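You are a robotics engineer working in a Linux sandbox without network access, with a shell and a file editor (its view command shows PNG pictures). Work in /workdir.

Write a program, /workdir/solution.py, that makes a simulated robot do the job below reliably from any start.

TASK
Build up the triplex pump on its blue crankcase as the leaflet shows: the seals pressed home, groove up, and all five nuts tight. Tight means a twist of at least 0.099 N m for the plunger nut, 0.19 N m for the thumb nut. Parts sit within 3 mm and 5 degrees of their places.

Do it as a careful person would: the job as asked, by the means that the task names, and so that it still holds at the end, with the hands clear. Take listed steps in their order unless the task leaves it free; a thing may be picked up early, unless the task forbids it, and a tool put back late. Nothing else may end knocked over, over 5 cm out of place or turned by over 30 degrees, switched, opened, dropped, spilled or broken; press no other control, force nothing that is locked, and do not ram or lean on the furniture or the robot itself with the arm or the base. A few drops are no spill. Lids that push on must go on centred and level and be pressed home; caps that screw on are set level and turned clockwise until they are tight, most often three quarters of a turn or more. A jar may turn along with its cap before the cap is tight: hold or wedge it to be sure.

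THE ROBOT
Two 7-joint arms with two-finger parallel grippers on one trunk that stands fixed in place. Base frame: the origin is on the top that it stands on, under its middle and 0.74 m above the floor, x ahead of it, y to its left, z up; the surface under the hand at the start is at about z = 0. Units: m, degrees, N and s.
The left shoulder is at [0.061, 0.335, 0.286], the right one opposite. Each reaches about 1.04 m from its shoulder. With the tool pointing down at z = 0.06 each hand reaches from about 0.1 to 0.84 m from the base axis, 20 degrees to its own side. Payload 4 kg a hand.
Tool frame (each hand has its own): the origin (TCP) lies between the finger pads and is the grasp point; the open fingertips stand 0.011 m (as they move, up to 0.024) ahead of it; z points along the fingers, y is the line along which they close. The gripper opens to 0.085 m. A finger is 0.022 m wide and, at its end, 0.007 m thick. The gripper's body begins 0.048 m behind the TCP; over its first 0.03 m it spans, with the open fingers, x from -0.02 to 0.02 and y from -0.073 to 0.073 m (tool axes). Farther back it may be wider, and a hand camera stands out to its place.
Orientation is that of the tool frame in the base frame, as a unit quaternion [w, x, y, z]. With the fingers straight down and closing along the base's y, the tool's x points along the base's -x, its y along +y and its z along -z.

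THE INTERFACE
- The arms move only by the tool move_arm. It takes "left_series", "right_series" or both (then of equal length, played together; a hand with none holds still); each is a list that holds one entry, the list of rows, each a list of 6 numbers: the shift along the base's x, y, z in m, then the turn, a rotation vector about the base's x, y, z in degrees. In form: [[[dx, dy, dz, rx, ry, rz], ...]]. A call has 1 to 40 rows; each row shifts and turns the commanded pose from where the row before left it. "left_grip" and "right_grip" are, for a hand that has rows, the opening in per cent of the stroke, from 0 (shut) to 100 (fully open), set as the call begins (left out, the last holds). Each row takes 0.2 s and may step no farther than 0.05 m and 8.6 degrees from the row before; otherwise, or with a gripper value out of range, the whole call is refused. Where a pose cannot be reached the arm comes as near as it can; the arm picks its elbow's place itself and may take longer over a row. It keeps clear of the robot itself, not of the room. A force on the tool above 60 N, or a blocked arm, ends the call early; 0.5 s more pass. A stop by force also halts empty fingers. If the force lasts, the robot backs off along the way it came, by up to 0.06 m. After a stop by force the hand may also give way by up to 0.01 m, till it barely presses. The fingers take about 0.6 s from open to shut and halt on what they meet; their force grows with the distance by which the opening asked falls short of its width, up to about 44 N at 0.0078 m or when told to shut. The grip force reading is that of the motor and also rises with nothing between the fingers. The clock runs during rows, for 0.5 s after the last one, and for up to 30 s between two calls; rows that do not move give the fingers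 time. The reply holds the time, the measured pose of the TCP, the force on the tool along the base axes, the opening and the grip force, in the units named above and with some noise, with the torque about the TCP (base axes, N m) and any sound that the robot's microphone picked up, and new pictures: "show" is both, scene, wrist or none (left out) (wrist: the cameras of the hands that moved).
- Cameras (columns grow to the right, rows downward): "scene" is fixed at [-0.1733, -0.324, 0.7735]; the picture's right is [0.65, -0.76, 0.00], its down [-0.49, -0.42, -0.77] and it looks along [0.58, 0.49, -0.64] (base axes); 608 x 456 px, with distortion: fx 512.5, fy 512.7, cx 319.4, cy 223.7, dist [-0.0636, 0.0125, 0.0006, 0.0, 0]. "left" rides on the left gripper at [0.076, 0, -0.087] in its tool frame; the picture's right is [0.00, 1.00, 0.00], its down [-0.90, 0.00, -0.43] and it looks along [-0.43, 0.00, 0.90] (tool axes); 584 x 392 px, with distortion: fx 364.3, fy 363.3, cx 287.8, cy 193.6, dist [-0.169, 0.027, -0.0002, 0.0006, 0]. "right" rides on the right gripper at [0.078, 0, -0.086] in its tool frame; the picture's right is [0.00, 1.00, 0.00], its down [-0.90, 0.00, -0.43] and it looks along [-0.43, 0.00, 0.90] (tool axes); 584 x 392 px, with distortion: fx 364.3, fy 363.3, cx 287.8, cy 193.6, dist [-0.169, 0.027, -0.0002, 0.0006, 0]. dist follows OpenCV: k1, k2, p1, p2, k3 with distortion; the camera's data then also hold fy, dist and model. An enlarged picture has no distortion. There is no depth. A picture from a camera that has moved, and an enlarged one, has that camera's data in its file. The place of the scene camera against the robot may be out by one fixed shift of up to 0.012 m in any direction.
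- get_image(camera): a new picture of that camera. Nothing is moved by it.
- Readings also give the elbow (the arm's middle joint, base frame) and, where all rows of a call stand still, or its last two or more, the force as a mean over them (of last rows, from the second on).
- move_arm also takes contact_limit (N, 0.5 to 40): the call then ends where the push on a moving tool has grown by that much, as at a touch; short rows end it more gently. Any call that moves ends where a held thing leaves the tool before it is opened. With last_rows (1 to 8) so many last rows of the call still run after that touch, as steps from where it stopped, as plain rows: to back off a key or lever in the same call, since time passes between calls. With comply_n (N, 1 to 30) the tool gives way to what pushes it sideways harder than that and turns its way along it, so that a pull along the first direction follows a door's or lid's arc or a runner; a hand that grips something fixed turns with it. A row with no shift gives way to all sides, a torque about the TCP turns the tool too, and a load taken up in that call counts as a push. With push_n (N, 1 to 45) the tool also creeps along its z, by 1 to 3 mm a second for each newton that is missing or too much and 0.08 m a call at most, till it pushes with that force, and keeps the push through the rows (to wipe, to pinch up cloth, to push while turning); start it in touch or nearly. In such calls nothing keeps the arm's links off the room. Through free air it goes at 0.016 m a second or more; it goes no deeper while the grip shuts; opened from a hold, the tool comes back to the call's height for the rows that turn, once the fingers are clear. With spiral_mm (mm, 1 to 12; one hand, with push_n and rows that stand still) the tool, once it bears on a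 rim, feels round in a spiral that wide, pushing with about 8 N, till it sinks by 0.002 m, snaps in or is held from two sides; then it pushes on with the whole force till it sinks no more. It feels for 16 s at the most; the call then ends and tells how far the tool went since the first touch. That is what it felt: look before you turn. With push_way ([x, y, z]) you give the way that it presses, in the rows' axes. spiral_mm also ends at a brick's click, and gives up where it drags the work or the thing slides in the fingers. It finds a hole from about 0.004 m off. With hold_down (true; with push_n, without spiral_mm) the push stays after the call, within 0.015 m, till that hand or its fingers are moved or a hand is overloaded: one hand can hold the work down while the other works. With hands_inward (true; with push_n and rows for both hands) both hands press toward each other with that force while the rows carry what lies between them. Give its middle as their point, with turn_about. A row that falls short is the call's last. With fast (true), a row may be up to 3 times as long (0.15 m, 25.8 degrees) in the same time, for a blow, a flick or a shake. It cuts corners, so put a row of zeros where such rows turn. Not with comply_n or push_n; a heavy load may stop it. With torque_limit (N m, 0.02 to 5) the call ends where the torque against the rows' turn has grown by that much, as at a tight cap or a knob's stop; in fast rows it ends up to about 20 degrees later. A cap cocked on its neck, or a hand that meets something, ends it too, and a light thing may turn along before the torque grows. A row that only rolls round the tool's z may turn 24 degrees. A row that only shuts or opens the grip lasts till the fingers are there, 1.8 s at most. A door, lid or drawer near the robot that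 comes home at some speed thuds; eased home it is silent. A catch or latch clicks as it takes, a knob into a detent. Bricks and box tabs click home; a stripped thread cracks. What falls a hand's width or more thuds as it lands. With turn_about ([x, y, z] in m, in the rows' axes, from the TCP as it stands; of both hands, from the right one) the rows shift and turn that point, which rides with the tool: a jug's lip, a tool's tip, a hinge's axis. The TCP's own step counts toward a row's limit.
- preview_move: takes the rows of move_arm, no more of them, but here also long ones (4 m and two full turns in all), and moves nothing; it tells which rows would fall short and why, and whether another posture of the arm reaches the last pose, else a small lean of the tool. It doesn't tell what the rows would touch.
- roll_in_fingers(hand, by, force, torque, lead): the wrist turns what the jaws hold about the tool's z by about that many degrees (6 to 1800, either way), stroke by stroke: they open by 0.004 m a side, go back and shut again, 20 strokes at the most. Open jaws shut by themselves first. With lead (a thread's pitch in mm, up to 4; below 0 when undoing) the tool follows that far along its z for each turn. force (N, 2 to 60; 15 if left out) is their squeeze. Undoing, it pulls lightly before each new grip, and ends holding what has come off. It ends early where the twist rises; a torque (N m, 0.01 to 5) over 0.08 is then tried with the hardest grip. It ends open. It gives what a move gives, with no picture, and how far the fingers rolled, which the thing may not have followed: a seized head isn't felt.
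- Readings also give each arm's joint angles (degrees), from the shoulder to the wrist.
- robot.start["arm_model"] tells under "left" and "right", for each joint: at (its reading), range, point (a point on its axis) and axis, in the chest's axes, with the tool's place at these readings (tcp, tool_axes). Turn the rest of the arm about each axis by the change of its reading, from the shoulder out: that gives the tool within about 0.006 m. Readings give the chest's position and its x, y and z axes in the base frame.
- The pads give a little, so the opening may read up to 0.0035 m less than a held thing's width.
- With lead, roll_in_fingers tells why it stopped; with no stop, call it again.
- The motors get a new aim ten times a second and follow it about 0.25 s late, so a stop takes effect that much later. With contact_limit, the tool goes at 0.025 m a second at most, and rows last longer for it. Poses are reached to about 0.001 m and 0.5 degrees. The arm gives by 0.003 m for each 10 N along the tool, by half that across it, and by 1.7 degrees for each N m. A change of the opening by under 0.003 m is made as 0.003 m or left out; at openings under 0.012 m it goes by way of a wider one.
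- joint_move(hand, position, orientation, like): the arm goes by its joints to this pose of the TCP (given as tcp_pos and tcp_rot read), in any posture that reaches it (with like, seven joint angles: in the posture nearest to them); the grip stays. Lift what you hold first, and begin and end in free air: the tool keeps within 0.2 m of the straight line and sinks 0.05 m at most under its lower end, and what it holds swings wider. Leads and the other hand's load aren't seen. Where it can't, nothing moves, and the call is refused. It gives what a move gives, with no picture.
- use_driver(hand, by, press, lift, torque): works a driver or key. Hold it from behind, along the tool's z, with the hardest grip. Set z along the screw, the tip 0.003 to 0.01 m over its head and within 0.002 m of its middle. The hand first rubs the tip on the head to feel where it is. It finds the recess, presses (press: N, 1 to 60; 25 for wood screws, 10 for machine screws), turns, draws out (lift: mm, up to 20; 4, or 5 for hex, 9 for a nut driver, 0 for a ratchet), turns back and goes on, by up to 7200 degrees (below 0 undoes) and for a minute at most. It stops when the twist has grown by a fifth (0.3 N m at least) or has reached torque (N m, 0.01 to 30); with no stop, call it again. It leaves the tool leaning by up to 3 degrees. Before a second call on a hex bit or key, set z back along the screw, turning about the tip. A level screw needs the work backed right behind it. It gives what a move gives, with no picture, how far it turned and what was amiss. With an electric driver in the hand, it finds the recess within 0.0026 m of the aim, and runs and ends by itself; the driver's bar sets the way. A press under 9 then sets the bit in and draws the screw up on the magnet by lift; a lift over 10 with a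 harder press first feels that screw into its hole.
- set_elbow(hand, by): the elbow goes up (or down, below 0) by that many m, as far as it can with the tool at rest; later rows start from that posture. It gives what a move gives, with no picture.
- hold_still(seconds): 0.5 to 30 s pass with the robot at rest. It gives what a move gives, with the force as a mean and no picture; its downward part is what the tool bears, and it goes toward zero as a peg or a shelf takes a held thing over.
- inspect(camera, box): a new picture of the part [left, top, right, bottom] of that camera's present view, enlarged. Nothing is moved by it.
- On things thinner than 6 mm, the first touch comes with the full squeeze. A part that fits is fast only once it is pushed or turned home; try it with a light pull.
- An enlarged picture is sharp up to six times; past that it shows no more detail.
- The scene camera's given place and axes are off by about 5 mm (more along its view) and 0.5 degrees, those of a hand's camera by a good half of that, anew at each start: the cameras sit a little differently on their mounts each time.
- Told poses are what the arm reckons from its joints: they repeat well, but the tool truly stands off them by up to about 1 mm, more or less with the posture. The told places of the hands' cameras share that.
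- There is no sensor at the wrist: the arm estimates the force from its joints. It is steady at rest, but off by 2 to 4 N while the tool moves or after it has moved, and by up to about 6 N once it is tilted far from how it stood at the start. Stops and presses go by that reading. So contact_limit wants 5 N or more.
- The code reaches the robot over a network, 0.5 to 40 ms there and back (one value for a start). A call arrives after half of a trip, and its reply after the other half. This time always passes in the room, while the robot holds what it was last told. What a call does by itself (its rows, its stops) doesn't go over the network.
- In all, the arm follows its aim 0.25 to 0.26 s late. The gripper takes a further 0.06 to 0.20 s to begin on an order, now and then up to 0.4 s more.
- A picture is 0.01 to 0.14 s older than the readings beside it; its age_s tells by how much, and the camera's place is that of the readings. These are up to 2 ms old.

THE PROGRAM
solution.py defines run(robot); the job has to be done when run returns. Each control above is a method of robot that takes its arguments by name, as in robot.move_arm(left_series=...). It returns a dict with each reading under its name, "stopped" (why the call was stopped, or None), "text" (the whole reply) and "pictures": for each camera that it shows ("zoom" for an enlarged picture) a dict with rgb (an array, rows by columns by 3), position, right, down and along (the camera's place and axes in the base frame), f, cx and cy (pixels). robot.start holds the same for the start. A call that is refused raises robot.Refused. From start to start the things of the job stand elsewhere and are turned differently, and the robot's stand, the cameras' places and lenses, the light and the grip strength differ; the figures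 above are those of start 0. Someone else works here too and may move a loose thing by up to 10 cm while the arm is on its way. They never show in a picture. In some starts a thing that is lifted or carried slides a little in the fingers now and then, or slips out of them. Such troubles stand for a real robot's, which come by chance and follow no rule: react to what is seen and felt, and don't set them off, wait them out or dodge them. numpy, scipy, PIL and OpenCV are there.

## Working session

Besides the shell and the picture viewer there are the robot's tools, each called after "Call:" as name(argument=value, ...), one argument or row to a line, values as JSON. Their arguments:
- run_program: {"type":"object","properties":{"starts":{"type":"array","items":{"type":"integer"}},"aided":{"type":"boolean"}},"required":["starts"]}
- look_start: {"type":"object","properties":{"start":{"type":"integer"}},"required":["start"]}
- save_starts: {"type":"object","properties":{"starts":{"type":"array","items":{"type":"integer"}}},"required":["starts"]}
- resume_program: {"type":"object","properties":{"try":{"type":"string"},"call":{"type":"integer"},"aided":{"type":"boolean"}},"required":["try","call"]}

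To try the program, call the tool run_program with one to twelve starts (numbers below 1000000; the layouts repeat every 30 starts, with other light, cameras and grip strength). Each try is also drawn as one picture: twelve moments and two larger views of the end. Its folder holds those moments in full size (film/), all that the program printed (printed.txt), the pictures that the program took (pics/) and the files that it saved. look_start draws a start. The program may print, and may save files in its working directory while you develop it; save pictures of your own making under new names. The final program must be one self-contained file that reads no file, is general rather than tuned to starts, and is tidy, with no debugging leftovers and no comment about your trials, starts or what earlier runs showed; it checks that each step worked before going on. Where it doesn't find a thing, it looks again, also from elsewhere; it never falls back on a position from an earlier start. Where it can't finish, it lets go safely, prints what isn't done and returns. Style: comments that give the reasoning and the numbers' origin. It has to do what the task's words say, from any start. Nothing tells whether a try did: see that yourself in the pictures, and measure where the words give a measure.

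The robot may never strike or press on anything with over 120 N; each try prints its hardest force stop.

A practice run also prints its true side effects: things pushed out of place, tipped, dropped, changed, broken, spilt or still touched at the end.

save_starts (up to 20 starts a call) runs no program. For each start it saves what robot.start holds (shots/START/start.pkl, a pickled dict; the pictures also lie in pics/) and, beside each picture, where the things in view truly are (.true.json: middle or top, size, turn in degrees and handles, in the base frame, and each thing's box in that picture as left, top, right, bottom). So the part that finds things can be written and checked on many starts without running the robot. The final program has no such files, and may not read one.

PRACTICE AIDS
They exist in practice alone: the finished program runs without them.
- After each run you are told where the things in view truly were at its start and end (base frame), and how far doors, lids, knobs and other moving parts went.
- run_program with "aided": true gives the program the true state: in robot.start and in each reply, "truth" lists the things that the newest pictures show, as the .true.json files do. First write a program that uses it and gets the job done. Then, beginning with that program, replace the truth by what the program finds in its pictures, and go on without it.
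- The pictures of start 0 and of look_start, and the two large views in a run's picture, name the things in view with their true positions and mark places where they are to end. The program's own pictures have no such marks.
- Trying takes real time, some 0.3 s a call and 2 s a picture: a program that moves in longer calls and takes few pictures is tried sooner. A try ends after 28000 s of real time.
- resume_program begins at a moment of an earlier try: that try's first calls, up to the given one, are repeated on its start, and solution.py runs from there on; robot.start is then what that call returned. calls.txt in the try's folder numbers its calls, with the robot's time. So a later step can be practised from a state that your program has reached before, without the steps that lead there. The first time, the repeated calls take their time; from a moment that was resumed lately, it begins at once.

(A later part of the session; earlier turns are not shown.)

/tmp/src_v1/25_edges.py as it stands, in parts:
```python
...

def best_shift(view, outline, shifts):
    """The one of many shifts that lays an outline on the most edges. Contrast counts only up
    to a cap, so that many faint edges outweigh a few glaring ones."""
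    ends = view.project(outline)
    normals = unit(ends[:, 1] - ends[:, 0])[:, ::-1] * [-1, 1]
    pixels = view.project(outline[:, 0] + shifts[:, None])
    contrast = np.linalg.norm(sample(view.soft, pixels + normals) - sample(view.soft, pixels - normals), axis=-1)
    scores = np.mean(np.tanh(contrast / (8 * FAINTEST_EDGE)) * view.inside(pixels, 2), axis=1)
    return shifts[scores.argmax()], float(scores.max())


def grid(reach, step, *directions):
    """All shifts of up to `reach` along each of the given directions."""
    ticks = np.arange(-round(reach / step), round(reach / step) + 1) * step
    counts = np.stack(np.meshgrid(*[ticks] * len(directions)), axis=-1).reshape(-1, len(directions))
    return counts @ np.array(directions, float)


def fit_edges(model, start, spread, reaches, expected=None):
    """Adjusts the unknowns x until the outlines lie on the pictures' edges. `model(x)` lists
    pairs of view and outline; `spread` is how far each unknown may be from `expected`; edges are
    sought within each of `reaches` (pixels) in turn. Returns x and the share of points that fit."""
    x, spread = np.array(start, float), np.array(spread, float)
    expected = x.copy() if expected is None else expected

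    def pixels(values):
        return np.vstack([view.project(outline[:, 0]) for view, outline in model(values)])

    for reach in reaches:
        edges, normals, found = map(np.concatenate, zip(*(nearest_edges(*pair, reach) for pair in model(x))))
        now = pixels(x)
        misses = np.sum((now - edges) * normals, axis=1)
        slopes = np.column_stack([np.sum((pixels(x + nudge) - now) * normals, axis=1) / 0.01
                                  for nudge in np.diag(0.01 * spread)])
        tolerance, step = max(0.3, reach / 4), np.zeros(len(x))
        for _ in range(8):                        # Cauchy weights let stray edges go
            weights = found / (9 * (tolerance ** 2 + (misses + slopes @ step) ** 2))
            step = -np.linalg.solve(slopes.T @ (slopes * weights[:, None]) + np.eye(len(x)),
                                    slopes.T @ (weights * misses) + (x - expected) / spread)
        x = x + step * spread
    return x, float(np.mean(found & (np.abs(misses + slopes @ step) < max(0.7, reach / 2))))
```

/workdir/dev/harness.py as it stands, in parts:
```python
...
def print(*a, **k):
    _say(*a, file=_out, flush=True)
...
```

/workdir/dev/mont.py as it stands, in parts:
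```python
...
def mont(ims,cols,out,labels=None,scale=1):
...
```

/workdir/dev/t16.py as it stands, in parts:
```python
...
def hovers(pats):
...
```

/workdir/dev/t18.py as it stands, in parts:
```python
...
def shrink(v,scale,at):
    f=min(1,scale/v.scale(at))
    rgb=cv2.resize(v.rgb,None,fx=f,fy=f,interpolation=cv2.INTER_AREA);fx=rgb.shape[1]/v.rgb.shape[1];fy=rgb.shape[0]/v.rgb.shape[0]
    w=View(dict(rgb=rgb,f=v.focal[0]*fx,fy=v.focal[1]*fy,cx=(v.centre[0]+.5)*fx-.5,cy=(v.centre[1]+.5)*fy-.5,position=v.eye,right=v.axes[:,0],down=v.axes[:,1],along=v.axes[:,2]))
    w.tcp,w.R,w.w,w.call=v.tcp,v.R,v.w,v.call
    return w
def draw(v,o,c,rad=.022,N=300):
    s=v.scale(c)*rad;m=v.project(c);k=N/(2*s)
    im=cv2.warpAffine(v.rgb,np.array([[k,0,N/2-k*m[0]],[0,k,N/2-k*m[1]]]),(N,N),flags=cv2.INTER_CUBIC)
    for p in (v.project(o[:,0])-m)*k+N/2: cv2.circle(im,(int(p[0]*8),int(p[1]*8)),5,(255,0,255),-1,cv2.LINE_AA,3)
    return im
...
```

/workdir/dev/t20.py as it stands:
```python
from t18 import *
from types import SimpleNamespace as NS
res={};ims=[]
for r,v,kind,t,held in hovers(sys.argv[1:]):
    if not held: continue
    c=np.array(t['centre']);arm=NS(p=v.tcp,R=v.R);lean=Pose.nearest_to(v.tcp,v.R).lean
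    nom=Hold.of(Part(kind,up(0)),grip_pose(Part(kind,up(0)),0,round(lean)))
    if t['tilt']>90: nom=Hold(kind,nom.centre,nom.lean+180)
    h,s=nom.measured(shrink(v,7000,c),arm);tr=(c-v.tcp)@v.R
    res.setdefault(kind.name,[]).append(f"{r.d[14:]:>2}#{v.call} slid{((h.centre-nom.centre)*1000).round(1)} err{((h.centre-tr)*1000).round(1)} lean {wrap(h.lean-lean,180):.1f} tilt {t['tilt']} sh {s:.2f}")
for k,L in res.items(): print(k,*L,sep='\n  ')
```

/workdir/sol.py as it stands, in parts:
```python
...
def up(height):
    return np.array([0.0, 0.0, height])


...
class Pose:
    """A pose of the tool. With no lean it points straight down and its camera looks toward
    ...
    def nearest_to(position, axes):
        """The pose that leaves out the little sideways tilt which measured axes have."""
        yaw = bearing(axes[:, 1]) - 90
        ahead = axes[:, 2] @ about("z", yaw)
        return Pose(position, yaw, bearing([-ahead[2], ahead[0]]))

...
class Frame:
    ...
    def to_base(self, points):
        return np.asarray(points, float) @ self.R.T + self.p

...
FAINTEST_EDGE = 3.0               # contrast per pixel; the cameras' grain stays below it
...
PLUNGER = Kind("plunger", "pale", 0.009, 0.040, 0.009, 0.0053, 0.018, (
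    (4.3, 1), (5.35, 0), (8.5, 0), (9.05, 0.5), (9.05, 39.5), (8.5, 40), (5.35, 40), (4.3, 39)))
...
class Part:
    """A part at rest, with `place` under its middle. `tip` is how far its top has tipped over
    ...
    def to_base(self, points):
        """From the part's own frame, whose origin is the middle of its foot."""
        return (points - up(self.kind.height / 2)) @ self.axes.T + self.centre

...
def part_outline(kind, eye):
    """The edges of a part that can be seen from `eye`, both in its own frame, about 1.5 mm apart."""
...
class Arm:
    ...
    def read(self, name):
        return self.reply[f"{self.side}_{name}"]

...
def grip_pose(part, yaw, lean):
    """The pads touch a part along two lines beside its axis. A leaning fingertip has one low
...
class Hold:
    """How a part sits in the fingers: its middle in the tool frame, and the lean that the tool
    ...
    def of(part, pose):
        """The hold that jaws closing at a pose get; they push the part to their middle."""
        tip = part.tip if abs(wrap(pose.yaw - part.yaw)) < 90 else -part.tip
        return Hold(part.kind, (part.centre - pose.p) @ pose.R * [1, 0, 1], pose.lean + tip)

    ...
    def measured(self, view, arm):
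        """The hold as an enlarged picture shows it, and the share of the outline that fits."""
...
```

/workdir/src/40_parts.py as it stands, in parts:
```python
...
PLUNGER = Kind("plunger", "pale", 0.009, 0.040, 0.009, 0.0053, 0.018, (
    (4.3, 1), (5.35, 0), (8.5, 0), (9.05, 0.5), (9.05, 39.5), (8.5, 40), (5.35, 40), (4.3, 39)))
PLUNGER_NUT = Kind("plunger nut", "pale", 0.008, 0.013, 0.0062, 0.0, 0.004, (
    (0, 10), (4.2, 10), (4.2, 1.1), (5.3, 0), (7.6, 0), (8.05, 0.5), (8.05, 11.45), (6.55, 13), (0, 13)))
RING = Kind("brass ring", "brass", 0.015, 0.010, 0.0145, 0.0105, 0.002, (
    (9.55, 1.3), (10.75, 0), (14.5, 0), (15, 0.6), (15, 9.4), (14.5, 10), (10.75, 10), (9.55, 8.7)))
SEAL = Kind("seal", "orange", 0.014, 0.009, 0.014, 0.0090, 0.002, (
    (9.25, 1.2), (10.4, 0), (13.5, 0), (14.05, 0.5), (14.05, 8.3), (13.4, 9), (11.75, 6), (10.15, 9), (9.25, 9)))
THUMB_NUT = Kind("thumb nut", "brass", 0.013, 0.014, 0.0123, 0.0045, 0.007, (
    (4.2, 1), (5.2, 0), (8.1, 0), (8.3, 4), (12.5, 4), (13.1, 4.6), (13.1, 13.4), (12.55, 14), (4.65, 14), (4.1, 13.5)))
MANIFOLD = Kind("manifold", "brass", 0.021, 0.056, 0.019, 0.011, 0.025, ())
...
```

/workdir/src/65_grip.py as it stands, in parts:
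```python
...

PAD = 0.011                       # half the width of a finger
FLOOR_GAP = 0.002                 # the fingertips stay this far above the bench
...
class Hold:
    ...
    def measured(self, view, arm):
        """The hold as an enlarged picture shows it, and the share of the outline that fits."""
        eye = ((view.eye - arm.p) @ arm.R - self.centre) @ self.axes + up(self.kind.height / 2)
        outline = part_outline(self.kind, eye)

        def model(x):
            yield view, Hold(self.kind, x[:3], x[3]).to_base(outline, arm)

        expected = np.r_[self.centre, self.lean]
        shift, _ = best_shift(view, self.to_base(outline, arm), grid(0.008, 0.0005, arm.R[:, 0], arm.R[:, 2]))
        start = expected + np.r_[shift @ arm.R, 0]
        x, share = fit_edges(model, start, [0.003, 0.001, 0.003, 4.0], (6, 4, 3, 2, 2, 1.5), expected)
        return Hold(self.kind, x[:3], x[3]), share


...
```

```bash
cd /workdir && cat > dev/t21.py <<'E'
from t18 import *
from types import SimpleNamespace as NS
ims=[]
for r,v,kind,t,held in hovers(['012_start4','012_start1']):
    if not held or not(kind is PLUNGER and r.d[-1]=='4' or v.call in(140,40)): continue
    c=np.array(t['centre']);arm=NS(p=v.tcp,R=v.R);lean=Pose.nearest_to(v.tcp,v.R).lean
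    nom=Hold.of(Part(kind,up(0)),grip_pose(Part(kind,up(0)),0,round(lean)));w=shrink(v,7000,c)
    h,s=nom.measured(w,arm)
    eye=((w.eye-arm.p)@arm.R-h.centre)@h.axes+up(kind.height/2)
    ims.append(draw(w,h.to_base(part_outline(kind,eye),arm),c,.03,400))
mont(ims,3,'view/a.png')
E
python3 dev/t21.py
```

```text
(no output)
```

View /workdir/view/a.png

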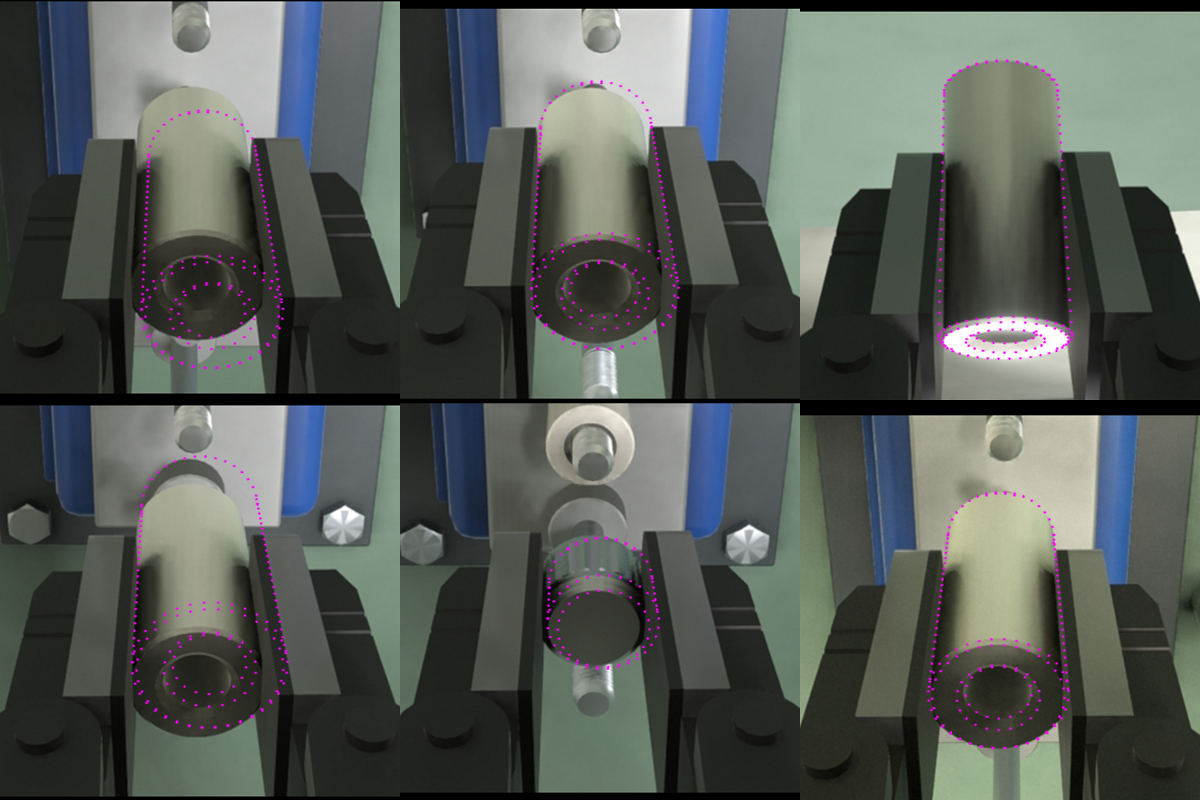

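```bash
cd /workdir && python3 - <<'E'
p='/workdir/src/40_parts.py'; s=open(p).read()
s=s.replace("(4.3, 1), (5.35, 0), (8.5, 0), (9.05, 0.5), (9.05, 39.5), (8.5, 40), (5.35, 40), (4.3, 39)","(4.3, 1), (5.35, 0), (8.55, 0), (9.05, 0.6), (9.05, 39.4), (8.55, 40), (5.35, 40), (4.3, 39)")
s=s.replace("(7.6, 0), (8.05, 0.5), (8.05, 11.45), (6.55, 13), (0, 13)","(7.6, 0), (8.1, 0.6), (8.05, 11.45), (6.55, 13), (0, 13)")
s=s.replace("(15, 0.6), (15, 9.4)","(15, 0.7), (15, 9.3)")
s=s.replace("(9.25, 1.2), (10.4, 0), (13.5, 0), (14.05, 0.5), (14.05, 8.3), (13.4, 9), (11.75, 6), (10.15, 9), (9.25, 9)","(9.3, 1.2), (10.4, 0), (13.5, 0), (14.1, 0.5), (14, 8), (13.3, 9), (11.75, 6), (10.15, 9), (9.25, 9)")
s=s.replace("(4.2, 1), (5.2, 0), (8.1, 0), (8.3, 4), (12.5, 4), (13.1, 4.6), (13.1, 13.4), (12.55, 14), (4.65, 14), (4.1, 13.5)","(4.3, 0.8), (5.15, 0), (8.5, 0), (8.5, 4), (12.55, 4), (13.2, 4.8), (13.2, 13.2), (12.6, 14), (4.65, 14), (4.2, 13.5)")
open(p,'w').write(s)
p='/workdir/src/25_edges.py'; s=open(p).read()
s=s.replace('''def best_shift(view, outline, shifts):
    """The one of many shifts that lays an outline on the most edges. Contrast counts only up
    to a cap, so that many faint edges outweigh a few glaring ones."""''','''def best_shift(view, outline, shifts, cap=8 * FAINTEST_EDGE):
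    """The one of many shifts that lays an outline on the most edges. Contrast counts only up
    to a cap, so that many faint edges outweigh a few glaring ones.""" ''').replace('""" \n','"""\n')
s=s.replace("np.tanh(contrast / (8 * FAINTEST_EDGE))","np.tanh(contrast / cap)")
a=s.index('def grid(');b=s.index('def fit_edges')
s=s[:a]+'''def grid(step, *reaches):
    """All shifts of up to so much along x, y and, if it is given, z."""
    ticks = [np.arange(-round(reach / step), round(reach / step) + 1) * step for reach in (*reaches, 0)[:3]]
    return np.stack(np.meshgrid(*ticks), axis=-1).reshape(-1, 3)


'''+s[b:]
open(p,'w').write(s)
import re,glob
for p in glob.glob('/workdir/src/*.py'):
    s=open(p).read()
    s=re.sub(r'grid\(([\w.]+), ([\d.]+), \(1, 0, 0\), \(0, 1, 0\)\)',r'grid(\2, \1, \1)',s)
    s=s.replace("grid(0.008, 0.0005, arm.R[:, 0], arm.R[:, 2]))","grid(0.0005, 0.008, 0.0015, 0.002) @ arm.R.T, CAP)")
    open(p,'w').write(s)
E
sed -i 's/^PAD = 0.011 /CAP = 3 * FAINTEST_EDGE\nPAD = 0.011 /' src/65_grip.py; ./build.sh; python3 dev/t20.py '012_start*' | awk '/^[a-z]/ || /^   4#/ || /^  13#/'
```

```text
plunger
  13#38 slid[-0.8 -0.2 -2. ] err[-0.1 -0.5 -0.9] lean 0.6 tilt 0 sh 0.59
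  13#52 slid[ 0.2 -0.3 -1.2] err[-0.6  0.3 -0.8] lean 0.4 tilt 0 sh 0.53
  13#66 slid[-2.   0.2 -2.7] err[-1.   0.  -1.6] lean 0.3 tilt 0 sh 0.62
  13#79 slid[ 0.2 -0.2 -0.8] err[-0.3 -0.6 -0.5] lean 0.7 tilt 0 sh 0.56
   4#39 slid[-0.5 -1.9 -0.5] err[ 0.4 -1.1 -0.6] lean 0.5 tilt 0 sh 0.56
   4#53 slid[-1.8 -1.4 -2.1] err[-0.1 -1.1 -0.3] lean 0.3 tilt 0 sh 0.52
   4#69 slid[-2.9  0.6 -1.7] err[ 0.7  0.3 -2.4] lean 0.3 tilt 0 sh 0.60
   4#82 slid[-0.1 -1.4 -0.4] err[ 1.1 -1.1 -0.7] lean 0.5 tilt 0 sh 0.53
plunger nut
  13#93 slid[-0.6 -0.1 -0.4] err[-0.8  0.5  0.3] lean 1.0 tilt 0 sh 0.65
  13#113 slid[-0.  -0.3 -0.6] err[-0.   0.2 -0.6] lean 1.0 tilt 1 sh 0.64
  13#137 slid[ 1.4  0.3 -1.2] err[-0.9  0.7 -0.4] lean 0.5 tilt 0 sh 0.69
  13#150 slid[-0.3  0.  -0.6] err[-0.8 -0.2 -0.8] lean 1.1 tilt 0 sh 0.62
   4#96 slid[-2.1 -1.  -0.4] err[-0.2 -0.2  0.4] lean 1.1 tilt 0 sh 0.55
   4#118 slid[-0.8 -1.2 -2.9] err[-0.  -1.3  0.1] lean 0.9 tilt 0 sh 0.55
   4#140 slid[-1.2 -1.4 -1.1] err[ 0.  -1.2 -0.4] lean 1.0 tilt 1 sh 0.59
brass ring
  13#170 slid[ 0.3 -0.2 -1.3] err[-0.8 -0.4 -0.8] lean 0.0 tilt 0 sh 0.81
  13#184 slid[-0.8 -0.2 -0.4] err[-0.4  0.4 -0.2] lean -0.0 tilt 0 sh 0.84
  13#198 slid[-0.1 -0.  -1. ] err[ 0.2  0.1 -0.5] lean 0.0 tilt 0 sh 0.77
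   4#182 slid[-0.2 -1.4 -0.6] err[ 0.4 -1.2 -0.1] lean -0.1 tilt 0 sh 0.72
   4#218 slid[ 0.  -0.5 -0.4] err[-0.   0.1 -0.8] lean 0.2 tilt 0 sh 0.62
   4#259 slid[-0.7 -1.2 -1. ] err[ 0.3 -1.  -0.5] lean -0.2 tilt 180 sh 0.71
seal
  13#212 slid[-0.9 -0.1 -0.9] err[-1.1 -0.3 -0.6] lean 0.4 tilt 0 sh 0.66
  13#227 slid[-1.  -0.   0.6] err[-0.7 -0.4  0.1] lean -0.1 tilt 0 sh 0.71
thumb nut
```

```bash
cd /workdir && grep -n "roll_\|screwed\|pressed\|snap" runs/012_start13/debug.txt | cut -c1-260 | head -40; cat runs/012_start1/printed.txt | cut -c1-400 | head; python3 - <<'E'
import pickle
L=pickle.load(open('/workdir/runs/012_start0/log.pkl','rb'))
for n in ('get_image','inspect','roll_in_fingers'):
    o=[o for a,k,o in L if a==n][0];print(n,[k for k in o if not k.startswith('right')])
print({str(o.get('heard')) for a,k,o in L})
print({(o.get('stopped') or '')[-150:] for a,k,o in L})
E
```

```text
74:   #95 roll_ l t238.1 p[0.3602 0.1795 0.1216] F[-0.9  1.6  0.4] Tz-0.24 w0.0252 q[  2  24 -33 121  20  41  43]  fingers rolled: 720.0 strokes: 6
76:   #97 roll_ l t296.5 p[0.3597 0.1795 0.1181] F[-0.6  0.6  0. ] Tz-0.2 w0.0249 q[  2  24 -33 122  22  39  42]  fingers rolled: 720.0 strokes: 6
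78:   #99 roll_ l t361.1 p[0.3597 0.1792 0.1154] F[ 0.3  1.2 -0.2] Tz-0.1 w0.0249 q[  1  25 -33 122  22  38  42] it turns too hard, or the strokes slip, at about 0.17 N m fingers rolled: 710.0 strokes: 7
79:screwed 5.972222222222222
92:   #115 roll_ l t445.4 p[0.3603 0.2201 0.1216] F[-0.8 -0.1 -1.3] Tz-0.09 w0.0252 q[-11  25 -41 124  25  41  43]  fingers rolled: 720.0 strokes: 6
94:   #117 roll_ l t503.4 p[0.36   0.2204 0.1187] F[-1.1  0.6 -1.1] Tz-0.1 w0.0249 q[-12  25 -41 124  26  39  44]  fingers rolled: 720.0 strokes: 6
96:   #119 roll_ l t561.6 p[0.3597 0.2194 0.1156] F[-1.2  1.1 -0.6] Tz-0.1 w0.0252 q[ -8  24 -36 125  24  37  46]  fingers rolled: 720.0 strokes: 6
98:   #121 roll_ l t623.8 p[0.36   0.2199 0.1187] F[-0.2 -1.   0. ] Tz-0.22 w0.0249 q[-20  30 -55 124  37  44  91]  fingers rolled: 398.0 strokes: 8
100:   #123 roll_ l t664.6 p[0.3604 0.2198 0.117 ] F[-0.6  1.4 -1. ] Tz-0.15 w0.0252 q[ 13  20  -9 125   5  36 -36] the twist at the wrist rose to the torque asked for fingers rolled: 183.0 strokes: 5
101:screwed 7.613888888888889
126:   #152 roll_ l t768.0 p[0.3601 0.2597 0.1214] F[-1.1  2.2 -1.6] Tz-0.16 w0.0249 q[-26  27 -52 126  32  42  42]  fingers rolled: 720.0 strokes: 6
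128:   #154 roll_ l t826.9 p[0.3598 0.2596 0.1182] F[0.1 0.7 0.2] Tz-0.12 w0.0249 q[-26  28 -52 126  34  42  41]  fingers rolled: 720.0 strokes: 6
130:   #156 roll_ l t893.6 p[0.3599 0.2596 0.1158] F[ 0.  1. -1.] Tz-0.06 w0.0249 q[-24  26 -48 126  31  39  44] the twist at the wrist rose to the torque asked for fingers rolled: 710.0 strokes: 7
131:screwed 5.972222222222222
177:   #214 move_ l23 t1001.8 p[0.3598 0.1799 0.0823] F[ 1.6 -0.2 -3.3] Tz-0.04 w0.0273 q[ 26  25   0 126  -1  29  65] stopped in row 13 (left hand): the force on the tool changed by as much as was asked; the commanded pose now l heard: snap
178:pressed 18 -1.2
191:pressed 18 0.7
192:   #230 move_ l23 t1035.3 p[0.3599 0.2199 0.0808] F[-2.2 -0.2  1. ] Tz0.13 w0.0275 q[ 20  24   0 128   1  27  69] stopped in row 18 (left hand): the force on the tool changed by as much as was asked; the commanded pose now l heard: snap
193:pressed 26 -3.6
get_image ['stopped', 'text', 'taken', 'truth', 'pictures']
inspect ['stopped', 'text', '3.44 times; it has an f, cx and cy of its own', 'truth', 'pictures']
roll_in_fingers ['stopped', 'text', 't', 'left_tcp_pos', 'left_tcp_rot', 'left_contact_force', 'left_mean force', 'left_ft_torque', 'left_width', 'left_finger_force', 'left_joint angles', 'left_elbow', 'chest position', 'chest axes', 'fingers rolled', 'strokes', 'truth', 'pictures']
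{'snap', 'None'}
{'', "row 16 (left hand): the force on the tool changed by as much as was asked; the commanded pose now lies on the row's line, as far along as the tool got", 'stopped in row 2 (left hand): it sank and bears again, or is held from two sides; the commanded pose is now the measured one', "row 21 (left hand): the force on the tool changed by as much as was asked; the commanded pose now lies on the row's line, as far along as the tool got", "row 39 (left hand): the force on the tool changed by as much as was asked; the commanded pose now lies on the row's line, as far along as the tool got", "row 35 (left hand): the force on the tool changed by as much as was asked; the commanded pose now lies on the row's line, as far along as the tool got", 'the twist at the wrist rose to the torque asked for', "row 40 (left hand): the force on the tool changed by as much as was asked; the commanded pose now lies on the row's line, as far along as the tool got", "row 11 (left hand): the force on the tool changed by as much as was asked; the commanded pose now lies on the row's line, as far along as the tool got", "row 14 (left hand): the force on the tool changed by as much as was asked; the commanded pose now lies on the row's line, as far along as the tool got", " row 6 (left hand): the force on the tool changed by as much as was asked; the commanded pose now lies on the row's line, as far along as the tool got", "row 13 (left hand): the force on the tool changed by as much as was asked; the commanded pose now lies on the row's line, as far along as the tool got", "row 24 (left hand): the force on the tool changed by as much as was asked; the commanded pose now lies on the row's line, as far along as the tool got", "row 19 (left hand): the force on the tool changed by as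 much as was asked; the commanded pose now lies on the row's line, as far along as the tool got", "row 36 (left hand): the force on the tool changed by as much as was asked; the commanded pose now lies on the row's line, as far along as the tool got", "row 12 (left hand): the force on the tool changed by as much as was asked; the commanded pose now lies on the row's line, as far along as the tool got", 'stopped in row 3 (left hand): the held thing left the tool; the commanded pose is now the measured one', "row 15 (left hand): the force on the tool changed by as much as was asked; the commanded pose now lies on the row's line, as far along as the tool got"}
```

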